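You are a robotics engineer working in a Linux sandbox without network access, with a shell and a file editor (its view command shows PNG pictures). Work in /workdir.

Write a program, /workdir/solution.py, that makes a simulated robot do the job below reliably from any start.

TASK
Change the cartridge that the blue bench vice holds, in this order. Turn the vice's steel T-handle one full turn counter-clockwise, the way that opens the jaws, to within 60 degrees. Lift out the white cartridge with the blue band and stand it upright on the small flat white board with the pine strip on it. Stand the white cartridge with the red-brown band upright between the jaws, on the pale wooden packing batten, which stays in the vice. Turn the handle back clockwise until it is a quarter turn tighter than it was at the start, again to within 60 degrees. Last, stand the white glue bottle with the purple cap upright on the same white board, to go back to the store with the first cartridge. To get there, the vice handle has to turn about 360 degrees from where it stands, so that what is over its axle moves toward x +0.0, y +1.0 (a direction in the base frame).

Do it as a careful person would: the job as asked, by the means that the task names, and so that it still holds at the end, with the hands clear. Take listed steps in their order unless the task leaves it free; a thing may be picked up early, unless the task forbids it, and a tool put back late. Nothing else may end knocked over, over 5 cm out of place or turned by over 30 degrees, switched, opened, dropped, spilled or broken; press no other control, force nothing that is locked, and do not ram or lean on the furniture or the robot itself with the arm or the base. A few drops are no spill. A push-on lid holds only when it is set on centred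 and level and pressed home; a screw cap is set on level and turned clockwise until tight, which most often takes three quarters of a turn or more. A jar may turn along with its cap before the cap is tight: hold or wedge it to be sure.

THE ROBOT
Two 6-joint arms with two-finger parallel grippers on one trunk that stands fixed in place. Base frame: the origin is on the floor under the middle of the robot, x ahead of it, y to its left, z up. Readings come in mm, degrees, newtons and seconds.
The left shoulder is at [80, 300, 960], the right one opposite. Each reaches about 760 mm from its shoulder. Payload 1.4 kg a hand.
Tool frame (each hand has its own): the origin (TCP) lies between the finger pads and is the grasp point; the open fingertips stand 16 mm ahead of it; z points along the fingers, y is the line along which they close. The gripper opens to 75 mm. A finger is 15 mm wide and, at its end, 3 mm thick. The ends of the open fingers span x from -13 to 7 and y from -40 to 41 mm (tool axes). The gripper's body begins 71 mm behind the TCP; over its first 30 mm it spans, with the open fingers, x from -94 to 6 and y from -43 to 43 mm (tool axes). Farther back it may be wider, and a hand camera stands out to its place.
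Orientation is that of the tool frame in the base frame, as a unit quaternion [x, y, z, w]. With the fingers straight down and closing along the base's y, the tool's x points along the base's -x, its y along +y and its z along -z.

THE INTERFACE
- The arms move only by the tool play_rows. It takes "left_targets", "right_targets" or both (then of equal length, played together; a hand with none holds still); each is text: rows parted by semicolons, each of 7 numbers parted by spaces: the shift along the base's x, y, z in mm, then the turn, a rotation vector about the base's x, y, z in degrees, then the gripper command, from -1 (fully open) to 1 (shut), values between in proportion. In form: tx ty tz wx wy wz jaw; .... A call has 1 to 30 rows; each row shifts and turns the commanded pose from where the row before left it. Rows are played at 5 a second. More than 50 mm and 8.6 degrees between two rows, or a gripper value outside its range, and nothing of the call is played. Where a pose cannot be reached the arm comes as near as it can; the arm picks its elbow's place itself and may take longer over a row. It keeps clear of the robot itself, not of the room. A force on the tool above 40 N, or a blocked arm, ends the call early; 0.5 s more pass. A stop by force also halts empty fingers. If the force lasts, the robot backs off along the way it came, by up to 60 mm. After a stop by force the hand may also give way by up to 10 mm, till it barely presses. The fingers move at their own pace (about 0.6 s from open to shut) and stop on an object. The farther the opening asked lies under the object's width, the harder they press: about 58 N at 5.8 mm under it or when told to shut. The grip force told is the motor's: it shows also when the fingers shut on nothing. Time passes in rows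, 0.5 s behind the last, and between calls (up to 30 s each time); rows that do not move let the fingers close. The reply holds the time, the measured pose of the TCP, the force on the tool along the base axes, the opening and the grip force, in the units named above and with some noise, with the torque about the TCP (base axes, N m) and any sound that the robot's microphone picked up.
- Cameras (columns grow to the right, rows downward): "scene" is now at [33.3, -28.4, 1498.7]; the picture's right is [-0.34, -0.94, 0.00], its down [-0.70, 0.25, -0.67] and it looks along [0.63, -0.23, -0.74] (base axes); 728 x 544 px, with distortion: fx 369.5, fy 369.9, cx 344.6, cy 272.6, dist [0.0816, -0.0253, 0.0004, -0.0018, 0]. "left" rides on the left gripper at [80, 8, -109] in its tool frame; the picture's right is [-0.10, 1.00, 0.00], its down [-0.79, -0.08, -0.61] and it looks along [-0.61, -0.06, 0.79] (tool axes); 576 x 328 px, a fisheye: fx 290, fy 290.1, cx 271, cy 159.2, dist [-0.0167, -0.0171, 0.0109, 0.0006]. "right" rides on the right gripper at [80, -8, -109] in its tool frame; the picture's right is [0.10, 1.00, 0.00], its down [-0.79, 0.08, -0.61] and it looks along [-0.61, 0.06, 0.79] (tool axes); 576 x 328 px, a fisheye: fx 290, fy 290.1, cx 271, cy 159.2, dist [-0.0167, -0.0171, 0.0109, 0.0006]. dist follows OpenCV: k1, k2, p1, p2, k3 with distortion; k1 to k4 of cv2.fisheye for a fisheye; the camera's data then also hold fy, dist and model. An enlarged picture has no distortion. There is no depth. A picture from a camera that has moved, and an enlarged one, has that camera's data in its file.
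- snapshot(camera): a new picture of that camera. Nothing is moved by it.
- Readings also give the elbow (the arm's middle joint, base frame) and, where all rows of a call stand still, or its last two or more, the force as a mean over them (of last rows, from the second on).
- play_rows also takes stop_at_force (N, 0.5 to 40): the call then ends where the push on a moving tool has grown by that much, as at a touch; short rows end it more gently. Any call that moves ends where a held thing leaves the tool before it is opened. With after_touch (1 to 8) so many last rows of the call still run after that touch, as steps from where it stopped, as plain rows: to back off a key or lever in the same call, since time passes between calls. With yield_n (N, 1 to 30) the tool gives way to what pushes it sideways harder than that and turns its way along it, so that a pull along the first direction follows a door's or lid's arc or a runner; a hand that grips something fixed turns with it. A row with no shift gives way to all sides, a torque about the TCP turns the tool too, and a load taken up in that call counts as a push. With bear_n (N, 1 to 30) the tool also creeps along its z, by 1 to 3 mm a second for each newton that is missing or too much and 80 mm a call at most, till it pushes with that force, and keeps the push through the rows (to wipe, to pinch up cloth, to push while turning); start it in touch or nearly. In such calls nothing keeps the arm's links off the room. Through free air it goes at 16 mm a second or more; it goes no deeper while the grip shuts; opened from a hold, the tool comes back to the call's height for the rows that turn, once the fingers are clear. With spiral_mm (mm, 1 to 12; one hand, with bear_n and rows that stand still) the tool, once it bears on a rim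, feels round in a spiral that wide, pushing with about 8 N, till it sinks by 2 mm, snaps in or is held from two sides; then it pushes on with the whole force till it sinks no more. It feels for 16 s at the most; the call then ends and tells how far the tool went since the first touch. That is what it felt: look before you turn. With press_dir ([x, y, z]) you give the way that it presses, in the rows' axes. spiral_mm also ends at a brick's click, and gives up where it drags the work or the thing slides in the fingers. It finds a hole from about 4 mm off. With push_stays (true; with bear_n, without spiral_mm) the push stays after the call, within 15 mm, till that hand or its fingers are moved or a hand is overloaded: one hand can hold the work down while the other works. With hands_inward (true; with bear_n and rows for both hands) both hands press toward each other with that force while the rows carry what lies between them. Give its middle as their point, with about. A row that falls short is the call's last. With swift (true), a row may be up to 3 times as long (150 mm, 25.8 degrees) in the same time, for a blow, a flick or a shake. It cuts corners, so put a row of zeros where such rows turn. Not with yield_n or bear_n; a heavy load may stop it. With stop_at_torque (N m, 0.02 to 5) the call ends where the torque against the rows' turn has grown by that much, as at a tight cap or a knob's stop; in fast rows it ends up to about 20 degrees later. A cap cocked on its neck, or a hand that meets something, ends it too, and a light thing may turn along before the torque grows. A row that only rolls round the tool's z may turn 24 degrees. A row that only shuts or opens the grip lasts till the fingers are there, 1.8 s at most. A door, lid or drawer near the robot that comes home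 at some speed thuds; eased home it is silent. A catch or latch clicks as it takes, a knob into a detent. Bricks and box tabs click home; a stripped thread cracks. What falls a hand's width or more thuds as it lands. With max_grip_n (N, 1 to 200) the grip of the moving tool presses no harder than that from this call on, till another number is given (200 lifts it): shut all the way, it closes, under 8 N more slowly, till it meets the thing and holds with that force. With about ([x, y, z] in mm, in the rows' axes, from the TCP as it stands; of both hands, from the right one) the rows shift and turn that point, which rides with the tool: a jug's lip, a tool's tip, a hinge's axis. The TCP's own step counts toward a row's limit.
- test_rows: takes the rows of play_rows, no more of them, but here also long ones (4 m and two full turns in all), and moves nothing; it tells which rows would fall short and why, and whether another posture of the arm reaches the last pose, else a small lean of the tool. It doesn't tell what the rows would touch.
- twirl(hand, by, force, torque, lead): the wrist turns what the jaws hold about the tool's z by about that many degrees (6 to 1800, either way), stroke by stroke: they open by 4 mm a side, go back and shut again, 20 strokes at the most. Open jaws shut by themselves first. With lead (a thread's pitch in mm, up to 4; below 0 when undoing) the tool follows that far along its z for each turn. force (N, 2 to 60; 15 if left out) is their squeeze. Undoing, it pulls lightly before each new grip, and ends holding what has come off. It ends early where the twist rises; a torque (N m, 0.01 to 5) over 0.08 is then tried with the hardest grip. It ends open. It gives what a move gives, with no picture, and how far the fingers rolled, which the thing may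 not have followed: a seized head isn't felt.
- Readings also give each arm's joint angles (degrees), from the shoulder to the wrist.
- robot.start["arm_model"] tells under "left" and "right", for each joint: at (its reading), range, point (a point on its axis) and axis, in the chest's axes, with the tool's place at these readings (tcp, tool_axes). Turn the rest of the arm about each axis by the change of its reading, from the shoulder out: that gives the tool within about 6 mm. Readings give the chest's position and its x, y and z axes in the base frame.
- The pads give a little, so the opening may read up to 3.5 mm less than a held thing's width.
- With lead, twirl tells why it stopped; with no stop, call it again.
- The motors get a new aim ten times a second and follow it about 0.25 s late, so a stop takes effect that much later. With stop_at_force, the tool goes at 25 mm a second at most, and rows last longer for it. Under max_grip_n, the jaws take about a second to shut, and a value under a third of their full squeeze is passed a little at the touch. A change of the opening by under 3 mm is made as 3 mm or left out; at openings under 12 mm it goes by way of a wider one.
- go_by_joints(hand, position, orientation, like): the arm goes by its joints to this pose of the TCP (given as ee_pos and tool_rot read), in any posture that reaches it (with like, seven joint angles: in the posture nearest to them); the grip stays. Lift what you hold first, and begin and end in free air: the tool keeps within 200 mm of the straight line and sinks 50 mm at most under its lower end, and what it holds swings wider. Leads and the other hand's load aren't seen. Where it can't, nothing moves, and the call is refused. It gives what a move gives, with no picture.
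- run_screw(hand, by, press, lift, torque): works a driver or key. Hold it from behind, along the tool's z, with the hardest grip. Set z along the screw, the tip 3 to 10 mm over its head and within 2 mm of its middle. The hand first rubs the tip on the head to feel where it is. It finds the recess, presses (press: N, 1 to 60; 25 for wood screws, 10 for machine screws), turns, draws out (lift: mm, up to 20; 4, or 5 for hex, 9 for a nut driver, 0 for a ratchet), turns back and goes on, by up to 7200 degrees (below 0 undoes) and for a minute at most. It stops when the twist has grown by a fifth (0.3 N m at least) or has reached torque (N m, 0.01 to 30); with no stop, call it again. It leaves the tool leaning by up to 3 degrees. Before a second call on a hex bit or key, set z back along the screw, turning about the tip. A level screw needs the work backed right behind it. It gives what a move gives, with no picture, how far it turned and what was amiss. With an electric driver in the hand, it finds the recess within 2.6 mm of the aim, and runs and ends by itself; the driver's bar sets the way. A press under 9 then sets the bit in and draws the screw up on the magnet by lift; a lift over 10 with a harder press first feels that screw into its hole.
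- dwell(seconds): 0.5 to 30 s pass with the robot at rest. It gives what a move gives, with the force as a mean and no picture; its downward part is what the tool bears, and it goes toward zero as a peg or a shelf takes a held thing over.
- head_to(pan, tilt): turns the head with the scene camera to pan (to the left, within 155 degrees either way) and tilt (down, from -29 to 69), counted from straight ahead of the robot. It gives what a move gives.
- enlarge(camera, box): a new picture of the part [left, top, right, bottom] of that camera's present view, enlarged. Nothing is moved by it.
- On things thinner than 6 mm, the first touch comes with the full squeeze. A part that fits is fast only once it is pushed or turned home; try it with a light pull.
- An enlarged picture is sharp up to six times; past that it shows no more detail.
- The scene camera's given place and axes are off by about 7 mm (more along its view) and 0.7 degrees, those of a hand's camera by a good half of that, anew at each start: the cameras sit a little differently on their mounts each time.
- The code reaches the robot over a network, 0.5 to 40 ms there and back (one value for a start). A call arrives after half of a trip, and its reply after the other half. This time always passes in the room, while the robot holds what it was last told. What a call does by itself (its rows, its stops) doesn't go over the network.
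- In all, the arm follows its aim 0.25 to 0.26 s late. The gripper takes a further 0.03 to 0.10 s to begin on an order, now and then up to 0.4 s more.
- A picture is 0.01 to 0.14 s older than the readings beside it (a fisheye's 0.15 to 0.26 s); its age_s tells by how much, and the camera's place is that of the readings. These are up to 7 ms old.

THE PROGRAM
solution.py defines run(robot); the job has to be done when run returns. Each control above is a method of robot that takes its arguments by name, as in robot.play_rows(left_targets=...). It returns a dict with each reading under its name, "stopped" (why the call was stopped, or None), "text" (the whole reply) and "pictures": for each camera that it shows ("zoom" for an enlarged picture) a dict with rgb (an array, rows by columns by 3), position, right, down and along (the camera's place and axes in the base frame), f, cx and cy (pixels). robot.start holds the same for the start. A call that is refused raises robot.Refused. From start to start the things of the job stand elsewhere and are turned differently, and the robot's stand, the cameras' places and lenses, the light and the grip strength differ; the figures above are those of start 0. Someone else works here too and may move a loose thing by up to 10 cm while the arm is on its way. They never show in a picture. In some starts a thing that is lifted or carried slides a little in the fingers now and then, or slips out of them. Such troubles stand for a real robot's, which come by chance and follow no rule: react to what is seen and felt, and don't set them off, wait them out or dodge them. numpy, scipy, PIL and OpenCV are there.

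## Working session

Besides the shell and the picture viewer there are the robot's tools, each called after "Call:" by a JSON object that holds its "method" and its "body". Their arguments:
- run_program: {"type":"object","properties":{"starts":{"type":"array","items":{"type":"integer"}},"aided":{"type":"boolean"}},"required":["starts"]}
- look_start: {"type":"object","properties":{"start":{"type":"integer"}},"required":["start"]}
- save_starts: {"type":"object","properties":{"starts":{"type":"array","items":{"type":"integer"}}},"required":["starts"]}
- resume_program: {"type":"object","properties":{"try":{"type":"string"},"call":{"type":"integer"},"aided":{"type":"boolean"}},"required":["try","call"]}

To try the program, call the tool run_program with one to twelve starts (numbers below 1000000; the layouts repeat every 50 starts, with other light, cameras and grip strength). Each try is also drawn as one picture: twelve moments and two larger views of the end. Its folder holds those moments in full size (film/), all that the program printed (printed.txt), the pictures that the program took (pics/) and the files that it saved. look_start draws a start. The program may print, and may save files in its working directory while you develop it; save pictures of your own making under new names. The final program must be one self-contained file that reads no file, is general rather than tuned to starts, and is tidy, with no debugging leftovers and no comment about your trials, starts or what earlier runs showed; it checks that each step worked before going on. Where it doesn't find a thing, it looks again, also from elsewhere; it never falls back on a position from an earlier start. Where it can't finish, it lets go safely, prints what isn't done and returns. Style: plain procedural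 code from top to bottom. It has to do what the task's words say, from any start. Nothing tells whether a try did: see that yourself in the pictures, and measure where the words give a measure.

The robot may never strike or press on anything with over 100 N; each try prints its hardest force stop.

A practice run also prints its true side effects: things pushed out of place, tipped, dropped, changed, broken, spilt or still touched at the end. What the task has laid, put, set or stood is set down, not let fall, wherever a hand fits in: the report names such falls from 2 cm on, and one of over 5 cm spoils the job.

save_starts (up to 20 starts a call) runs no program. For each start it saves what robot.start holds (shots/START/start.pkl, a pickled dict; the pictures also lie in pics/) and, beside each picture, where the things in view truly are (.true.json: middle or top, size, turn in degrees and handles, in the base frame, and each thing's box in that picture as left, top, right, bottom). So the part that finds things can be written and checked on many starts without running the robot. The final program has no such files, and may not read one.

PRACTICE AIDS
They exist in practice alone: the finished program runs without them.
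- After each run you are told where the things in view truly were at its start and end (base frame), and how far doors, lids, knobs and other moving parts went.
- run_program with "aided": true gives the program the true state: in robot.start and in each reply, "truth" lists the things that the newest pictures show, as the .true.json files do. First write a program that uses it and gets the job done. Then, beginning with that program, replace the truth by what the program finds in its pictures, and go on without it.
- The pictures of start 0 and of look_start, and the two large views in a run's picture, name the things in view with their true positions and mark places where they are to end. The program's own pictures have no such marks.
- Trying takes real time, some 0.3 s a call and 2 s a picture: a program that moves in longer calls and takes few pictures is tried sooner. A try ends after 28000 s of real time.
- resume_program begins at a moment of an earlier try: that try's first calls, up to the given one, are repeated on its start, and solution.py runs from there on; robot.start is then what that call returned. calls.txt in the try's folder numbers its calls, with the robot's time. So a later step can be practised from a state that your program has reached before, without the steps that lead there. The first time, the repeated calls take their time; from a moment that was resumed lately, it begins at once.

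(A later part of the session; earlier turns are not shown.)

```bash
cd /workdir && cat parts/10_kin.py parts/20_plan.py
```

```text
"""Changes the cartridge in the bench vice, and stands the old cartridge and the glue bottle on the white board.

The head camera finds the vice, the board and the loose things by fitting their outlines to its pictures.
Each hand's camera then tells how far that hand's readings are off, just before it grips.
After every step the arm is parked and the result is checked in a new picture.
"""
import cv2
import numpy as np
from scipy.spatial import ConvexHull
from scipy.sparse.csgraph import dijkstra
from scipy.spatial.transform import Rotation

UP = np.array([0.0, 0.0, 1.0])


class Trouble(Exception):
    """A step can't be finished."""


class Slipped(Exception):
    """What a hand was carrying has left its fingers."""


# ---------------------------------------------------------------- arm geometry
# Joint vectors are (base yaw, shoulder, elbow, wrist pitch, wrist yaw, roll) in degrees,
# with the same signs for both arms. Lengths are in mm.

SIDE = {"left": 1, "right": -1}
OTHER = {"left": "right", "right": "left"}
UPPER_ARM, WRIST_LINK = 264.0, 74.0
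FOREARM = np.array([-60.0, 0.0, 245.0])
HAND = np.array([44.0, 0.0, 166.3])
JOINT_LOW = np.array([-145.0, -88.0, 22.0, -88.0, -88.0, -118.0])
JOINT_HIGH = np.array([145.0, 118.0, 175.0, 88.0, 88.0, 118.0])
JOINT_SPRING = np.radians([80.0, 80.0, 80.0, 10.0, 10.0, 10.0])  # N m a degree
FULL_OPENING = 75.0


def turn(axis, degrees):
    """Rotation matrix (or a stack of them) about axis 0, 1 or 2."""
    a = np.radians(degrees)
    i, j = (axis + 1) % 3, (axis + 2) % 3
    rot = np.zeros(np.shape(a) + (3, 3))
    rot[..., axis, axis] = 1
    rot[..., i, i] = rot[..., j, j] = np.cos(a)
    rot[..., j, i] = np.sin(a)
    rot[..., i, j] = -np.sin(a)
    return rot


def spin(vector):
    return Rotation.from_rotvec(vector, degrees=True).as_matrix()


def spin_between(a, b):
    """Rotation vector in degrees that takes orientation a to b."""
    return Rotation.from_matrix(b @ np.swapaxes(a, -1, -2)).as_rotvec(degrees=True)


def unit(v):
    return v / np.maximum(np.linalg.norm(v, axis=-1, keepdims=True), 1e-9)


def wrap(degrees, period=360.0):
    return (degrees + period / 2) % period - period / 2


def heading(v):
    return np.degrees(np.arctan2(v[1], v[0]))


def aim(yaw, pitch):
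    """Tool orientation that points along yaw, pitch below the level, and closes level."""
    return turn(2, yaw) @ turn(1, 90.0 + pitch)


def arm_base(hand):
    return np.array([60.0, 300.0 * SIDE[hand], 960.0])


def link_frames(hand, q):
    """(origin, rotation) of upper arm, forearm, wrist and tool, for one or many joint vectors."""
    q = np.asarray(q, float)
    base = turn(2, q[..., 0])
    shoulder = arm_base(hand) + 20.0 * base[..., 0]
    upper = base @ turn(1, q[..., 1])
    elbow = shoulder + UPPER_ARM * upper[..., 2]
    fore = upper @ turn(1, q[..., 2])
    wrist = elbow + fore @ FOREARM
    link = fore @ turn(1, q[..., 3])
    tool = link @ turn(0, -q[..., 4]) @ turn(2, q[..., 5])
    tcp = wrist + WRIST_LINK * link[..., 2] + tool @ HAND
    return [(shoulder, upper), (elbow, fore), (wrist, link), (tcp, tool)]


def solve_joints(hand, tcp, rot):
    """Joint vectors for one or many tool poses; nan where the pose is out of reach."""
    d = tcp - rot @ HAND - arm_base(hand)
    yaw = np.degrees(np.arctan2(d[..., 1], d[..., 0]))
    m = turn(2, -yaw) @ rot
    side = np.degrees(np.arcsin(np.clip(m[..., 1, 2], -1, 1)))
    tip = np.degrees(np.arctan2(m[..., 0, 2], m[..., 2, 2]))
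    rest = turn(0, side) @ turn(1, -tip) @ m
    roll = np.degrees(np.arctan2(rest[..., 1, 0], rest[..., 0, 0]))
    out = np.hypot(d[..., 0], d[..., 1]) - 20.0 - WRIST_LINK * np.sin(np.radians(tip))
    rise = d[..., 2] - WRIST_LINK * np.cos(np.radians(tip))
    fore = np.linalg.norm(FOREARM)
    c = (out ** 2 + rise ** 2 - UPPER_ARM ** 2 - fore ** 2) / (2 * UPPER_ARM * fore)
    bend = np.arccos(np.where(np.abs(c) < 1, c, np.nan))
    elbow = np.degrees(bend + np.arctan2(-FOREARM[0], FOREARM[2]))
    shoulder = np.degrees(np.arctan2(out, rise) - np.arctan2(fore * np.sin(bend), UPPER_ARM + fore * np.cos(bend)))
    return np.stack([yaw, shoulder, elbow, wrap(tip - shoulder - elbow), side, roll], -1)


def joint_room(q):
    """Degrees left to the nearest joint limit; negative when out of reach."""
    return np.nan_to_num(np.minimum(q - JOINT_LOW, JOINT_HIGH - q), nan=-90.0).min(-1)


def joint_lead(hand, q, point, force):
    """Degrees by which the soft joints must be sent ahead to exert a force (N) at a point of the tool."""
    (shoulder, upper), (elbow, _), (wrist, link), (tcp, tool) = link_frames(hand, q)
    centre, across = tcp - tool @ HAND, upper[..., 1]
    axles = [(arm_base(hand), UP), (shoulder, across), (elbow, across), (wrist, across),
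             (centre, -link[..., 0]), (centre, tool[..., 2])]
    torques = [np.sum(axis * np.cross(tcp + tool @ point - on_axle, force), -1) for on_axle, axis in axles]
    return np.stack(torques, -1) / 1000 / JOINT_SPRING


# ---------------------------------------------------------------- clearance and paths
# An obstacle is ("box", middle, rotation, half sizes) or ("rod", end, other end, radius).

# The arm as balls: (link, x, y, z, radius) in the frames of link_frames.
ARM_BALLS = [(0, 0, 0, 120, 45), (0, 0, 0, 190, 45), (0, 0, 0, 264, 55),
             (1, -45, 0, 40, 50), (1, -60, 0, 100, 38), (1, -60, 0, 150, 35), (1, -60, 0, 200, 35), (1, -60, 0, 245, 42),
             (2, -55, 0, 35, 35), (2, -62, 0, 74, 42), (2, 0, 0, 35, 36), (2, 0, 0, 74, 36),
             (3, -44, 0, -135, 32), (3, -44, 0, -105, 32), (3, -80, 0, -100, 24),
             (3, -74, 26, -84, 22), (3, -74, -26, -84, 22), (3, -44, 26, -84, 20), (3, -44, -26, -84, 20),
             (3, -12, 26, -82, 20), (3, -12, -26, -82, 20),
             (3, 5, 0, -125, 12), (3, 30, 0, -123, 12), (3, 55, 0, -121, 12), (3, 86, 0, -117, 24)]
# One finger as balls: (x, distance outside its pad, z, radius).
FINGER_BALLS = [(-3, 2, 9, 8), (-6, 4, -8, 11), (-3, 8, -30, 12), (-27, 7, -28, 12),
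                (0, 12, -52, 14), (-28, 12, -58, 15), (-55, 12, -58, 15), (-78, 12, -62, 15)]
STAND = np.array([[-70.0, -435.0, 0.0], [160.0, 435.0, 856.0]])
OWN_BODY = [("box", STAND.mean(0), np.eye(3), (STAND[1] - STAND[0]) / 2),
            ("rod", np.array([0.0, 0.0, 850.0]), np.array([0.0, 0.0, 1520.0]), 60.0)]


def arm_balls(hand, q, opening, load=()):
    """Centres (n, balls, 3), radii and link numbers; load holds (x, y, z, radius) in the tool frame."""
    fingers = [(3, x, side * (opening / 2 + y), z, r) for x, y, z, r in FINGER_BALLS for side in (1, -1)]
    table = np.array(ARM_BALLS + fingers + [(3, *ball) for ball in load], float)
    frames = link_frames(hand, np.atleast_2d(q))
    centres = [origin[:, None] + table[table[:, 0] == k, 1:4] @ np.swapaxes(rot, 1, 2)
               for k, (origin, rot) in enumerate(frames)]
    return np.concatenate(centres, 1), table[:, 4], table[:, 0]


def distance_to(obstacle, points):
    kind, a, b, size = obstacle
    if kind == "box":
        over = np.abs((points - a) @ b) - size
        return np.linalg.norm(np.maximum(over, 0), axis=-1) + np.minimum(over.max(-1), 0)
    along = np.clip(np.sum((points - a) * (b - a), -1) / np.sum((b - a) ** 2, -1), 0, 1)
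    return np.linalg.norm(points - a - along[..., None] * (b - a), axis=-1) - size


def clearance(hand, q, obstacles, opening, load=()):
    """Least distance between the arm and the obstacles or its own body, for each joint vector."""
    q = np.atleast_2d(q)
    centres, radii, links = arm_balls(hand, np.nan_to_num(q), opening, load)
    least = np.full(len(q), 200.0)
    for obstacle in list(obstacles) + OWN_BODY:
        least = np.minimum(least, (distance_to(obstacle, centres) - radii).min(1))
    tool, tool_radii = centres[:, links == 3], radii[links == 3]
    foot = ("rod", arm_base(hand) - 100 * UP, arm_base(hand) + 10 * UP, 52.0)
    least = np.minimum(least, (distance_to(foot, tool) - tool_radii).min(1))
    for k in range(3):
        least = np.minimum(least, (np.linalg.norm(tool - centres[:, k:k + 1], axis=-1) - tool_radii - radii[k]).min(1))
    return least


def blend(a, b, step):
    """Evenly spaced vectors from a to b, at most step apart in each part."""
    return np.linspace(a, b, int(np.ceil(np.max(np.abs(b - a) / step))) + 2)


def find_route(start, goal, samples, step, room, margin):
    """Corners of a short route over sample states, on which room(states) stays above the margin.

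    Near its two ends the route needs no more room than the ends themselves have."""
    end_room = room(np.array([start, goal])) - 2.0
    nodes = np.vstack([start, goal, samples[room(samples) > margin + 5]])
    lengths = np.linalg.norm((nodes[:, None] - nodes[None]) / step, axis=-1) + 8.0
    clear = set()
    for _ in range(1500):
        before = dijkstra(lengths, indices=1, return_predecessors=True)[1]
        if before[0] < 0:
            break
        route = [0]
        while route[-1] != 1:
            route.append(before[route[-1]])
        for a, b in zip(route, route[1:]):
            if (a, b) not in clear:
                states = blend(nodes[a], nodes[b], step)
                away = np.linalg.norm((states[:, None] - nodes[None, :2]) / step, axis=-1)
                need = np.minimum(margin, (end_room + 1.5 * np.maximum(away - 2, 0)).min(1))
                if np.any(room(states) < need):
                    lengths[a, b] = lengths[b, a] = 0
                    break
                clear.add((a, b))
        else:
            return nodes[route]
    return None


def joint_route(hand, start, goal, obstacles, opening):
    """Legs of joint vectors that take the empty hand from start to goal, or None."""
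    step = np.array([1.2, 1.2, 1.5, 2.5, 3.0, 4.0])
    rng = np.random.default_rng(1)
    for margin, spread in ((35.0, 1.0), (22.0, 1.5), (12.0, 2.0)):
        samples = start + rng.uniform(0, 1, (260, 1)).round(0) * (goal - start) * rng.uniform(0.4, 1, (260, 1))
        samples += rng.normal(size=(260, 6)) * rng.uniform(0.2, spread, (260, 1)) * [18, 22, 22, 22, 15, 15]
        samples = np.clip(samples, JOINT_LOW + 5, JOINT_HIGH - 5)
        corners = find_route(start, goal, samples, step, lambda q: clearance(hand, q, obstacles, opening), margin)
        if corners is not None:
            return [blend(a, b, step) for a, b in zip(corners, corners[1:])]
    return None
```

```bash
cd /workdir && cat parts/40_world.py parts/50_grip.py
```

```text
# ---------------------------------------------------------------- the things of the job
# The vice's frame lies on the floor under the middle of the slot: x along the screw toward the bench, y along the jaws.
# The board's frame lies on the floor under its middle: x across the strip, away from the vice, y along the strip.

BENCH_TOP, BOARD_TOP, BATTEN_TOP = 860.0, 877.0, 823.0
HUB = np.array([-186.0, 0.0, 777.0])
KNOB_RADIUS, SCREW_LEAD = 82.0, 4.0
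# For each loose thing: its height and radius, how high it is gripped, its least and greatest width there, where that
# lies in the tool frame, the pitches at which the hand can take it, its weight (N) and how high that acts.
CARTRIDGE = dict(height=235.0, radius=24.0, grip=172.0, widths=(45.0, 48.0), pinch=np.array([-6.0, 0.0, -12.0]),
                 pitches=(0.0, 8.0, 16.0, 24.0, 32.0, 40.0), weight=4.0, middle=110.0)
BOTTLE = dict(height=175.0, radius=33.0, grip=76.0, widths=(41.0, 68.0), pinch=np.array([-6.0, 0.0, 0.0]),
              pitches=(16.0, 22.0, 28.0, 34.0), weight=3.3, middle=60.0)
LOOSE = {"blue": CARTRIDGE, "red": CARTRIDGE, "bottle": BOTTLE}
TITLE = {"blue": "blue-band cartridge", "red": "red-band cartridge", "bottle": "glue bottle"}
HEAD = np.array([30.0, 0.0, 1495.0])
# All round the robot's stand, up to the top of the tallest thing: an arm keeps out of it unless it knows what is there.
WORK_SPACE = [("box", np.array([x, y, 560.0]), np.eye(3), np.array([1000.0, 1000.0, 560.0]))
              for x, y in ((1250.0, 0.0), (0.0, 1490.0), (0.0, -1490.0))]


def block(frame, low, high):
    low, high = np.array(low, float), np.array(high, float)
    return ("box", frame[0] + frame[1] @ ((low + high) / 2), frame[1], (high - low) / 2)


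def lies_within(frame, point, half_sizes):
    return bool(np.all(np.abs((point - frame[0]) @ frame[1])[:2] < half_sizes))


def level_under(job, point):
    if lies_within(job["vice"], point, (30, 130)):
        return BATTEN_TOP
    return BOARD_TOP if lies_within(job["board"], point, (100, 150)) else BENCH_TOP


def knob_at(frame, angle):
    """A knob of the T-handle; the angle counts from the top, the way that opens the jaws."""
    return frame[0] + (HUB + turn(0, -np.asarray(angle, float)) @ (KNOB_RADIUS * UP)) @ frame[1].T


def thing_rods(name, foot):
    radius, height = LOOSE[name]["radius"], LOOSE[name]["height"]
    if name == "bottle":
        return [("rod", foot + 15 * UP, foot + 95 * UP, radius), ("rod", foot, foot + (height - 8) * UP, 13.0)]
    return [("rod", foot + 12 * UP, foot + (height - 26) * UP, radius)]


def obstacles(job, hand, without=(), offset=np.zeros(3)):
    """All that a hand has to keep off; the offset is how far things seem shifted by its readings."""
    vice, board = [(origin + offset, rot) for origin, rot in (job["vice"], job["board"])]
    found = [block((offset, np.eye(3)), *STAND),
             block(vice, (38, -380, 0), (2000, 700, BENCH_TOP)),
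             block(vice, (-118, -90, 750), (-54, 90, 806)),
             block(vice, (-58, -90, 760), (38, 90, BENCH_TOP)),
             block(vice, (-27, -130, 760), (38, 130, BATTEN_TOP)),
             block(board, (-100, -150, 0), (100, 150, BOARD_TOP)),
             block(board, (-22, -110, 0), (22, 110, BOARD_TOP + 18)),
             block(board, (-100, -360, 0), (300, -150, 970)),
             block(board, (120, -500, 0), (1500, 500, 1060))]
    if "handle" not in without:
        found.append(("rod", knob_at(vice, job["handle"]), knob_at(vice, job["handle"] + 180), 14.0))
        found.append(("rod", vice[0] + vice[1] @ HUB, vice[0] + HUB[2] * UP, 14.0))
    for name, foot in job["foot"].items():
        if name not in without:
            found += thing_rods(name, foot + offset)
    centres = arm_balls(OTHER[hand], job["parked"][OTHER[hand]], FULL_OPENING)[0]
    return found + [("rod", centres[0, a], centres[0, b], 55.0) for a, b in ((0, 2), (3, 7), (7, 12))]


def work_spots(job):
    """Points that the head camera should see: the vice and the bench by it or, till that is found, a wide fan."""
    if "vice" in job:
        (origin, rot), places = job["vice"], [(x, y, 0) for x in (60, 150, 240) for y in range(0, 501, 50)]
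        feet = origin + np.array(places + [(0, y, 0) for y in (-60, 0, 60)]) @ rot.T
        handle = knob_at(job["vice"], np.arange(0, 360, 45))
    else:
        feet = np.array([turn(2, pan) @ job["middle"] * [reach, reach, 0]
                         for pan in range(-30, 31, 5) for reach in (1, 1.3)])
        handle = np.zeros((0, 3))
    return np.vstack([feet + BENCH_TOP * UP, feet + 1040 * UP, handle])


def parking_pose(hand, spots, aside):
    """The joint vector in which an arm waits high up and hides fewest spots from the head.

    Aside, it is one that rather shows those which that pose still hides."""
    poses = np.array([[SIDE[hand] * yaw, *bends, 0, 0] for yaw in (108, 138, 78, 48, 18)
                      for bends in ((10, 52, 58), (30, 35, 42), (41, 28, 15))], float)
    poses = poses[clearance(hand, poses, WORK_SPACE, FULL_OPENING) > 10]
    hidden = np.array([clearance(hand, poses, [("rod", HEAD, spot, 0.0)], FULL_OPENING) < 0 for spot in spots])
    weights = 1 + 30 * aside * hidden[:, hidden.sum(0).argmin()]
    return poses[np.argmin(weights @ hidden)]


def clear_view(job, aside=False):
    """Takes both arms out of the head camera's way, high over whatever is on the bench."""
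    for hand in SIDE:
        job["parked"][hand] = parking_pose(hand, work_spots(job), aside)
        if np.abs(joints(job, hand) - job["parked"][hand]).max() > 8:
            travel(job, hand, job["parked"][hand], WORK_SPACE)


def park(job, hand):
    travel(job, hand, job["parked"][hand], obstacles(job, hand, offset=job["offset"][hand]))
    job["offset"][hand] = np.zeros(3)


# ---------------------------------------------------------------- choosing grips
# A hold is the foot of a thing in the tool frame and the orientation of the tool that, at yaw 0, keeps the thing upright.

BACK_OFF = 85.0
# A spot is a side of the board's strip (0 for the vice's slot) and a distance along it.
BOARD_SPOTS = [(-1, along) for along in (-105, -55, 0, 25, 55, 105, 120)] + [(1, along) for along in (-105, 0, 105)]
SLOT_SPOTS, RELAY_SPOTS = [(0, 12), (0, -12)], [(0, 62), (0, -62)]
GOALS = {"blue": BOARD_SPOTS, "red": SLOT_SPOTS, "bottle": BOARD_SPOTS}


def planned_hold(name, pitch):
    rot = aim(0.0, pitch)
    return LOOSE[name]["pinch"] - LOOSE[name]["grip"] * rot.T @ UP, rot


def holding_pose(hold, foot, yaw):
    """Tool pose that has a held thing stand upright at a place; foot and yaw may be stacks."""
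    rot = turn(2, yaw) @ hold[1]
    return foot - rot @ hold[0], rot


def way_out(yaw, slope):
    """The step by which the open fingers leave a thing."""
    return -BACK_OFF * aim(yaw, slope)[..., 2]


def best_stance(hand, hold, feet, blockers, wanted_yaw, askew_cost):
    """(merit, yaw, slope of the way out) for a hand that comes to a thing at feet[0] and moves it through the other feet.

    It costs merit to point across the wanted yaw, or to carry with the arm almost stretched."""
    direct, pitch = heading(feet[0] - arm_base(hand)), round(np.degrees(np.arcsin(-hold[1][2, 2])))
    yaws = direct + np.arange(-75.0, 76.0, 7.5)
    held = np.array([solve_joints(hand, *holding_pose(hold, foot, yaws)) for foot in feet])
    best, in_reach = (-np.inf, direct, pitch), joint_room(held).min(0) > 0
    if not in_reach.any():
        return best
    yaws, held = yaws[in_reach], held[:, in_reach]
    room = clearance(hand, held.reshape(-1, 6), blockers, 60.0).reshape(len(feet), -1).min(0)
    merit = np.minimum(room, 4 * joint_room(held).min(0))
    cost = askew_cost * np.minimum(np.abs(wrap(yaws - wanted_yaw, 180)) / 45, 1) ** 2 + 0.06 * np.abs(yaws - direct)
    cost += np.interp(held[..., 2].min(0), (20, 48, 55, 62), (80, 32, 6, 0))
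    tcp, rot = holding_pose(hold, feet[0], yaws)
    for slope in {0, pitch, pitch + 25}:
        out = np.array([solve_joints(hand, tcp + share * way_out(yaws, slope), rot) for share in (0, 0.33, 0.67, 1)])
        room = clearance(hand, out.reshape(-1, 6), blockers, FULL_OPENING).reshape(4, -1).min(0)
        total = np.minimum(np.minimum(merit, room), 4 * joint_room(out).min(0))
        total = np.where(total > 4, np.minimum(total, 35 + 0.1 * total) - cost - 0.08 * abs(slope - pitch), -np.inf)
        best = max(best, (total.max(), yaws[total.argmax()], slope))
    return best


def goal_feet(job, name, spot):
    """The way of a thing's foot from where it is to stand out into the free air.

    The slot is left by its nearer end, the board on a slant toward the robot, which spares the arm some reach."""
    side, along = spot
    if side == 0:
        frame, slide, end = job["vice"], BATTEN_TOP + 17, np.sign(along)
        way = [(-1, along, BATTEN_TOP), (-2, along, slide), (-2, 80 * end, slide), (-2, 108 * end, slide),
               (-4, 128 * end, slide), (-4, 128 * end, BENCH_TOP + 40)]
    else:
        frame, across = job["board"], side * (64 if name == "bottle" else 62)
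        way = [(across, along, BOARD_TOP), (across - 14 * (side < 0), along, BOARD_TOP + 45)]
    return frame[0] + np.array(way) @ frame[1].T


def lift_feet(foot):
    return np.array([foot, [*foot[:2], max(foot[2] + 30, BENCH_TOP + 35)]])


def put_stance(job, hand, name, hold, feet, offset=np.zeros(3)):
    """The best stance in which to set a thing down, its merit capped by the room between it and the other things."""
    others = [rod for other, foot in job["foot"].items() if other != name for rod in thing_rods(other, foot)]
    free = min([distance_to(rod, feet + 50 * UP).min() - LOOSE[name]["radius"] for rod in others] + [99])
    if free < 10:
        return -np.inf, 0.0, 0.0
    merit, yaw, slope = best_stance(hand, hold, feet + offset, obstacles(job, hand, (name,), offset),
                                    heading(job["board"][1][:, 1]), 5.0 * (name == "bottle"))
    return min(merit, 0.8 * free), yaw, slope


def grip_options(job, name):
    """Ways to move a thing on from where it stands, the best first.

    The blue cartridge may first go toward an end of the slot, where the other hand reaches it."""
    options, relay = [], name == "blue" and lies_within(job["vice"], job["foot"][name], (30, 35))
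    for hand in SIDE:
        blockers = obstacles(job, hand, (name,))
        for pitch in LOOSE[name]["pitches"]:
            hold = planned_hold(name, pitch)
            take = best_stance(hand, hold, lift_feet(job["foot"][name]), blockers,
                               job["bottle yaw"], 18.0 * (name == "bottle"))
            for spot in GOALS[name] + RELAY_SPOTS * relay if np.isfinite(take[0]) else ():
                put = put_stance(job, hand, name, hold, goal_feet(job, name, spot))[0]
                merit = min(take[0], put, 150 - abs(spot[1])) + 0.1 * (take[0] + put) - 0.1 * abs(pitch - 20)
                merit -= 12 * (spot[0] > 0) + 24 * (spot in RELAY_SPOTS)
                if np.isfinite(merit):
                    options.append(dict(merit=merit, hand=hand, pitch=pitch, yaw=take[1], slope=take[2], spot=spot))
    return sorted(options, key=lambda option: -option["merit"])


def later_merit(job, blue_foot):
    """How well the red cartridge and then the bottle can be moved with the blue cartridge standing at a place."""
    later, total = {**job, "foot": {**job["foot"], "blue": blue_foot}}, 0.0
    for name in ("red", "bottle"):
        total += best_option(later, name)[0] if name in job["foot"] else 0.0
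        later["foot"]["red"] = goal_feet(job, "red", SLOT_SPOTS[0])[0]
    return total


def best_option(job, name, failed=()):
    """(merit, option) of the best way to move a thing on, if possible unlike those that failed; there may be no option.

    A spot for the blue cartridge costs what it takes from the later steps."""
    options, best, tried = grip_options(job, name), (-np.inf, None), set()
    unhindered = later_merit(job, -1000 * UP) if name == "blue" else 0.0
    for option in [option for option in options if (option["hand"], option["pitch"]) not in failed] or options:
        merit, spot, foot = option["merit"], option["spot"], goal_feet(job, name, option["spot"])[0]
        if spot in tried or merit <= best[0]:
            continue
        tried.add(spot)
        if spot in RELAY_SPOTS:
            merit = min(merit, best_option({**job, "foot": {**job["foot"], name: foot}}, name)[0] - 5)
        elif name == "blue":
            merit -= unhindered - later_merit(job, foot)
        best = max(best, (merit, option), key=lambda pair: pair[0])
    return max(best[0], -60.0), best[1]


def carry_route(hand, name, hold, start, goal, blockers):
    """Legs of joint vectors that carry an upright thing; start and goal are (x, y, z of its foot, yaw)."""
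    size = LOOSE[name]
    load = [(*(hold[0] + z * hold[1].T @ UP), size["radius"] + 2)
            for z in np.arange(size["radius"] - 3, size["height"] - 15, 30.0)]

    def to_joints(states):
        return solve_joints(hand, *holding_pose(hold, states[:, :3], states[:, 3]))

    def room(states):
        q = to_joints(states)
        return np.minimum(clearance(hand, q, blockers, size["widths"][1], load), 8 * joint_room(q))

    step = np.array([10.0, 10.0, 7.0, 3.0])
    rng = np.random.default_rng(2)
    goal = np.append(goal[:3], start[3] + wrap(goal[3] - start[3]))
    for margin, spread in ((28.0, 1.0), (18.0, 1.6), (10.0, 2.4)):
        samples = start + rng.uniform(-0.1, 1.1, (400, 1)) * (goal - start)
        samples += rng.normal(size=(400, 4)) * rng.uniform(0.2, spread, (400, 1)) * [90, 90, 0, 20]
        samples[:, 2] = BENCH_TOP + 45 + rng.exponential(30 * spread ** 2, 400)
        corners = find_route(start, goal, samples, step, room, margin)
        if corners is not None:
            return [to_joints(blend(a, b, step)) for a, b in zip(corners, corners[1:])]
    return None
```

```bash
cd /workdir && cat parts/64_look.py
```

```text
# ---------------------------------------------------------------- looking
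# Places are kept as the scene camera sees them. A hand's camera tells how its own readings differ from that:
# an error is the shift (mm) and the turn (degrees) by which things seem displaced to the hand.

GOOD_FIT, FAIR_FIT, POOR_FIT = 0.42, 0.34, 0.2
CLOSE_BLURS, HAND_BLURS = (8.0, 4.0, 2.0, 1.2), (6.0, 3.0, 1.5, 1.0)
# The band or cap that marks each thing: its colour in a picture and its height over the foot.
MARKS = {"blue": ((26, 52, 76), 175.0), "red": ((86, 35, 17), 175.0), "bottle": ((60, 37, 69), 145.0)}
STRIPE_HEIGHT = 79.0


def picture_in(reply, camera, shift):
    picture = dict(reply["pictures"][camera])
    picture["axes"] = np.array([picture["right"], picture["down"], picture["along"]]).T
    picture["position"] = picture["position"] + shift
    picture["dist"] = np.array(picture.get("dist", np.zeros(5)))
    return picture


def face(job, point):
    ray = point - HEAD
    act(job, "head_to", pan=float(heading(ray)), tilt=float(min(np.degrees(np.arctan2(-ray[2], np.hypot(*ray[:2]))), 68)))


def overviews(job):
    """Wide pictures of the work place: first straight at it, then from farther round to either side."""
    for pan in (0.0, 35.0, -35.0):
        face(job, turn(2, pan) @ job["middle"])
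        yield picture_in(act(job, "snapshot", camera="scene"), "scene", job["mount"]["scene"])


def view_from(job, hand, lookout):
    """A picture from a hand held high; its place is set right by the board, if that is known and shows in it."""
    job["jaw"][hand] = FULL_OPENING
    travel(job, hand, lookout, WORK_SPACE)
    picture, tcp = hand_picture(job, hand), pose(job, hand)[0]
    seen = "board" in job and see_by_hand(job, hand, "board", lambda _: placed(board_model(), *job["board"]),
                                          np.zeros(6), 1.0)
    if seen:
        back = spin(-seen[0][3:])
        picture.update(position=back @ (picture["position"] - tcp) + tcp - seen[0][:3], axes=back @ picture["axes"])
    travel(job, hand, job["parked"][hand], WORK_SPACE)
    return picture


def views_by_hand(job):
    """Pictures of the work place from each hand in turn: first straight at it, then from farther round to either side."""
    for pan in (0.0, 35.0, -35.0):
        for hand in SIDE:
            lookout = np.array([heading(job["middle"] - arm_base(hand)) + pan, -22.0, 76.0, 85.0, 0.0, 0.0])
            if joint_room(lookout) > 0 and clearance(hand, lookout, WORK_SPACE, FULL_OPENING)[0] > 15:
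                yield view_from(job, hand, lookout)


def hand_picture(job, hand):
    return picture_in(act(job, "snapshot", camera=hand), hand, pose(job, hand)[1] @ job["mount"][hand])


def close_up(job, point, half_width):
    face(job, point)
    lens = job["robot"].start["pictures"]["scene"]
    half = min(half_width / np.linalg.norm(point - HEAD) * lens["f"], 300) * np.array([1, 0.75])
    box = [int(x) for side in (-1, 1) for x in (lens["cx"], lens["cy"]) + side * half]
    return picture_in(act(job, "enlarge", camera="scene", box=box), "zoom", job["mount"]["scene"])


def known_things(job, without):
    solids = [(slab(*STAND), BLACK)]
    if "vice" in job:
        solids += placed([(slab((45, -350, 800), (700, 700, 825)), PINE)], *job["vice"])
        solids += [] if without == "vice" else placed(vice_model(job["handle"]), *job["vice"])
    if "board" in job and without != "board":
        solids += placed(board_model(), *job["board"])
    for name, foot in job["foot"].items():
        solids += [] if name == without else placed(thing_model(name), foot, turn(2, job["bottle yaw"]))
    return solids


def own_hand(job, hand):
    return placed(hiding(finger_model(opening(job, hand))) + palm_model(-62), *pose(job, hand))


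def scenery(job, without):
    """What the scene camera sees around a thing."""
    return known_things(job, without) + [solid for hand in SIDE for solid in arm_model(hand, joints(job, hand))]


def best_fit(picture, build, seeds, spread, around, blurs):
    return max((fit(picture, build, seed, spread, around, blurs) for seed in seeds), key=lambda result: result[1])


def frame_at(p):
    return np.array([p[0], p[1], 0.0]), turn(2, p[2])


def has_colour(rgb, colour, strength):
    """Which pixels have a colour's hue, with at least a share of its strength."""
    wanted = tones(colour)[1:]
    along, across = np.moveaxis(tones(rgb)[..., 1:] @ unit(np.array([wanted, wanted[::-1] * [1, -1]])).T, -1, 0)
    return (along > strength * np.linalg.norm(wanted)) & (np.abs(across) < 0.21)


def shows_mark(picture, name, model, around):
    """Whether the picture has a thing's band or cap where the fitted model shows it."""
    corners = model[1][0]
    points = np.vstack([corners.mean(0) + share * (corners - corners.mean(0)) for share in (0.3, 0.5, 0.7)])
    columns, rows = np.round(project(picture, points)).astype(int).T
    seen = (first_hit(picture["position"], points, model + around) == 1) & (columns >= 0) & (rows >= 0)
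    seen &= (rows < picture["rgb"].shape[0]) & (columns < picture["rgb"].shape[1])
    return seen.sum() > 5 and has_colour(picture["rgb"][rows[seen], columns[seen]], MARKS[name][0], 0.45).mean() > 0.4


def likely_feet(job, picture, name):
    """Places within reach where patches of a thing's colour would have it stand, the largest patch first."""
    colour, height = MARKS[name]
    patches = cv2.morphologyEx(np.uint8(has_colour(cv2.GaussianBlur(picture["rgb"], (3, 3), 0.6), colour, 0.7)),
                               cv2.MORPH_CLOSE, np.ones((3, 3)))
    _, _, stats, centres = cv2.connectedComponentsWithStats(patches)
    feet = []
    for area, centre in sorted(zip(stats[1:, cv2.CC_STAT_AREA], centres[1:]), key=lambda patch: -patch[0])[:30]:
        batten, board, bench = (on_level(picture, centre, level + height) - height * UP
                                for level in (BATTEN_TOP, BOARD_TOP, BENCH_TOP))
        if "vice" not in job or lies_within(job["vice"], batten, (30, 130)):
            foot = batten
        else:
            foot = board if "board" in job and lies_within(job["board"], board, (100, 150)) else bench
        if area >= 8 and 300 < np.hypot(*foot[:2]) < 1000 and all(np.linalg.norm(foot - f) > 30 for f in feet):
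            feet.append(foot)
    return feet[:5]


def stands_at(job, name, foot, picture=None):
    """Looks for a thing near a place, in the given picture or a new close one, and notes where it stands if it is there."""
    picture, around = picture or close_up(job, foot + 110 * UP, 190), scenery(job, name)

    def build(p):
        return placed(thing_model(name), foot + [p[0], p[1], 0], turn(2, p[2]))

    seeds = [(0, 0, yaw) for yaw in ((0, 45, 90, 135) if name == "bottle" else (0,))]
    p, quality = best_fit(picture, build, seeds, (10, 10, 15), around, CLOSE_BLURS)
    note('stands', name, foot, p, quality, shows_mark(picture, name, build(p), around)) #DEBUG
    if quality < FAIR_FIT or not shows_mark(picture, name, build(p), around):
        return False
    job["foot"][name] = foot + [p[0], p[1], 0]
    if name == "bottle":
        job["bottle yaw"] = p[2]
    return True


def search_by_head(job, name, aside):
    clear_view(job, aside)
    found = any(stands_at(job, name, foot) for picture in overviews(job) for foot in likely_feet(job, picture, name))
    clear_view(job)
    return found


def see_thing(job, name):
    """Finds a standing thing and tells whether it did.

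    It looks where the thing was last, then anywhere, then with the arms swung aside, then with the hands' cameras."""
    last = job["foot"].pop(name, None)
    if last is not None and stands_at(job, name, last) or any(search_by_head(job, name, aside) for aside in (False, True)):
        return True
    return any(stands_at(job, name, foot) or "board" in job and stands_at(job, name, foot, picture)
               for picture in views_by_hand(job) for foot in likely_feet(job, picture, name))


def find_vice(job):
    """Finds the vice round the cartridge that it holds, and the scene camera's true height by it."""
    if not see_thing(job, "blue"):
        raise Trouble("the vice with the blue-band cartridge isn't in sight")
    foot = job["foot"]["blue"]
    picture, around = close_up(job, foot - 70 * unit(foot * [1, 1, 0]), 280), hiding(scenery(job, "vice"))

    def build(p):
        return placed(vice_model(0.0)[:-4], p[:3], turn(2, p[3]))

    seeds = [(foot[0], foot[1], 0, heading(foot) + yaw) for yaw in range(-80, 81, 20)]
    p = best_fit(picture, build, seeds, (16, 16, 7, 8), around, CLOSE_BLURS[:3])[0]
    p, quality = fit(picture, build, p, (6, 6, 7, 2), around, CLOSE_BLURS)
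    note('vice', p, quality) #DEBUG
    if quality < GOOD_FIT:
        raise Trouble("the vice can't be made out")
    job["mount"]["scene"] = job["mount"]["scene"] - p[2] * UP
    job["vice"], job["handle"] = frame_at(p[[0, 1, 3]]), 0.0
    job["middle"] = job["vice"][0] + job["vice"][1] @ [100, 200, 900]
    clear_view(job)


def shows_handle(job, picture, near, doubt):
    """Notes the handle's angle if a picture shows it; of its two like ends, the one nearer to the given angle counts."""
    (origin, rot), around = job["vice"], known_things(job, "vice")
    body = placed(vice_model(near)[:-4], origin, rot)
    shift = fit(picture, lambda p: placed(body, p), (0, 0, 0), [doubt] * 3, around, CLOSE_BLURS[1:])[0]
    seeds = [(*shift, near + angle) for angle in range(-90, 90, 15)]
    p, quality = best_fit(picture, lambda p: placed(vice_model(p[3])[-4:], origin + p[:3], rot), seeds,
                          [doubt / 2] * 3 + [6], around + placed(body, shift), (2.5, 1.2))
    note('handle', near, p, quality) #DEBUG
    if quality > FAIR_FIT:
        job["handle"] = near + wrap(p[3] - near, 180)
    return quality > FAIR_FIT


def see_handle(job):
    """Reads how far the handle is turned: roughly by the travel of the jaw since the first look, then finely by its bar."""
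    (origin, rot), near = job["vice"], job["handle"]
    picture = close_up(job, origin + rot @ [-110, 0, 790], 200)
    p, quality = fit(picture, lambda p: placed(vice_model(p[3])[:-4], origin + p[:3], rot), (0, 0, 0, near), (3, 3, 3, 250),
                     known_things(job, "vice"), (*CLOSE_BLURS[1:], 0.8))
    if quality > FAIR_FIT:
        by_jaw = p[3] - job.setdefault("jaw bias", p[3] - near)
        note('jaw', near, by_jaw, quality) #DEBUG
        near = by_jaw + np.clip(near - by_jaw, -30, 30)
    seen = shows_handle(job, picture, near, 3.0) or any(shows_handle(job, view, near, 10.0) for view in views_by_hand(job))
    if not seen and ("handle at first" not in job or abs(near - job["handle"]) > 60):
        raise Trouble("the vice's handle isn't in sight")
    job.setdefault("handle at first", job["handle"])


def board_lies_at(job, guess):
    picture = close_up(job, np.array([guess[0], guess[1], BOARD_TOP]), 260)
    p, quality = fit(picture, lambda p: placed(board_model(), *frame_at(p)), guess, (10, 10, 3),
                     scenery(job, "board"), CLOSE_BLURS)
    note('board', guess, p, quality) #DEBUG
    if quality >= GOOD_FIT:
        facing = heading(job["vice"][1][:, 0])
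        job["board"] = frame_at((p[0], p[1], facing + wrap(p[2] - facing, 180)))
    return quality >= GOOD_FIT


def see_board(job):
    """Finds the board, first where it was last, then anywhere on the bench near the vice; tells whether it did."""
    if "board" in job and board_lies_at(job, (*job["board"][0][:2], heading(job["board"][1][:, 0]))):
        return True
    origin, rot = job["vice"]
    for picture in overviews(job):
        for yaws in ((0,), (-35, 35, 90)):
            seeds = [(*(origin + rot @ [190, along, 0])[:2], heading(rot[:, 0]) + yaw)
                     for along in range(-80, 400, 100) for yaw in yaws]
            guess = best_fit(picture, lambda p: placed(board_model(), *frame_at(p)), seeds, (40, 40, 10),
                             scenery(job, "board"), (4.0, 2.0, 1.0))[0]
            if board_lies_at(job, guess):
                return True
    return False


def board_has_moved(job):
    """Looks at the board past the arm; tells whether it now lies elsewhere."""
    before = job["board"]
    see_board(job)
    moved = np.abs(before[0] - job["board"][0] + 100 * (before[1] - job["board"][1]).T).max() > 10
    if not moved:
        job["board"] = before
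    return moved


def survey(job):
    if not see_board(job):
        raise Trouble("the white board isn't in sight")
    for name in LOOSE:
        see_thing(job, name)


def see_mount(job, hand):
    """How far the hand's camera sits from its given place, in the tool frame, by where it shows the fingers."""
    picture, (tcp, rot) = picture_in(job["reading"], hand, np.zeros(3)), pose(job, hand)
    fingers = finger_model(opening(job, hand))
    p, quality = fit(picture, lambda p: placed(fingers, tcp + rot @ p, rot), (0, 0, 0), (3, 3, 3),
                     placed(palm_model(-47), tcp, rot), (4.0, 2.0, 1.0))
    return -p if quality > FAIR_FIT else np.zeros(3)


def see_by_hand(job, hand, name, build, error, doubt):
    """Fits the model build(angle) for a small angle along with the hand's error, as far from the given one as doubt allows.

    Returns the error and the angle, or None where the picture doesn't show the thing.
    A white thing's outline may be faint against the room behind it, so its coloured mark decides."""
    picture, tcp = hand_picture(job, hand), pose(job, hand)[0]

    def displaced(model, p):
        return placed(placed(model, p[:3] - tcp), tcp, spin(p[3:6]))

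    def whole(p):
        return displaced(build(p[6]), p)

    around = own_hand(job, hand) + displaced(known_things(job, name), error)
    p, quality = fit(picture, whole, (*error, 0), (*doubt * np.repeat([11, 3], 3), 5), around, HAND_BLURS)
    note('hand', hand, name, p, quality, name in MARKS and shows_mark(picture, name, whole(p), around)) #DEBUG
    seen = quality > POOR_FIT and shows_mark(picture, name, whole(p), around) if name in MARKS else quality > FAIR_FIT
    return (p[:6], p[6]) if seen else None


def see_slide(job, hand, name, hold, pitch):
    """The hold of a cartridge, set right by how far the hand's camera shows it slid in the fingers."""
    picture, (tcp, rot) = hand_picture(job, hand), pose(job, hand)
    upright, grip = rot @ aim(0.0, pitch).T, CARTRIDGE["grip"]
    hanging = placed(thing_model(name), -grip * UP)

    def build(p):
        return placed(placed(hanging, p[:3], spin([p[3], p[4], 0])), tcp + rot @ CARTRIDGE["pinch"], upright)

    seeds = [(ahead, 0, up, 0, 0) for ahead, up in ((0, 0), (-14, -7), (14, -7), (0, -22))]
    p, quality = best_fit(picture, build, seeds, (6, 1.5, 7, 1.5, 2), own_hand(job, hand), HAND_BLURS)
    note('slide', name, p, quality) #DEBUG
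    if quality < GOOD_FIT:
        return hold
    return CARTRIDGE["pinch"] + hold[1].T @ (p[:3] * [1, 0, 1] - grip * UP), hold[1]


def see_sag(job, hand, hold, pitch):
    """The hold of the bottle, set right by how far the hand's camera shows its label's purple stripe sunk in the fingers."""
    picture, (tcp, rot) = hand_picture(job, hand), pose(job, hand)
    across, sunk = np.meshgrid(np.linspace(-0.55, 0.55, 50) * opening(job, hand), np.arange(-15.0, 45.0))
    points = np.stack([np.full_like(sunk, -15), across, STRIPE_HEIGHT - BOTTLE["grip"] - sunk], -1)
    pixels = project(picture, tcp + (BOTTLE["pinch"] + points @ aim(0.0, pitch)) @ rot.T)
    colours = cv2.remap(cv2.GaussianBlur(picture["rgb"], (0, 0), 1), np.float32(pixels), None, cv2.INTER_LINEAR)
    stripe = sunk[has_colour(colours, MARKS["bottle"][0], 0.6)]
    note('sag', len(stripe), np.median(stripe) if len(stripe) else 0) #DEBUG
    if len(stripe) < 10 or np.median(stripe) < 11:
        return hold
    return BOTTLE["pinch"] - (BOTTLE["grip"] + np.median(stripe)) * hold[1].T @ UP, hold[1]


def see_held(job, hand, name, foot, yaw):
    """Notes how far a hand's readings put a held thing's foot from where the scene camera shows it.

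    Returns the line of sight, along which that stays in doubt, as a step of 1 mm up; None if the thing isn't seen."""
    offset, across = job["offset"][hand], opening(job, hand) > 58
    picture = close_up(job, foot - offset + 40 * UP, 200)
    around = known_things(job, name) + placed(arm_model(hand, joints(job, hand)) + own_hand(job, hand), -offset)
    model = placed(thing_model(name), np.zeros(3), turn(2, yaw + 90 * across))
    likely, spread = (*offset, 0, 0), (8, 8, 6, 2, 2)
    p, quality = fit(picture, lambda p: placed(model, foot - p[:3], spin([p[3], p[4], 0])), likely, spread,
                     around, CLOSE_BLURS)
    note('held', hand, name, offset, p, quality) #DEBUG
    if quality < GOOD_FIT or np.linalg.norm((p - likely) / spread) > 4.2:
        return None
    job["offset"][hand], sight = p[:3], picture["position"] - foot
    return sight / sight[2]
```

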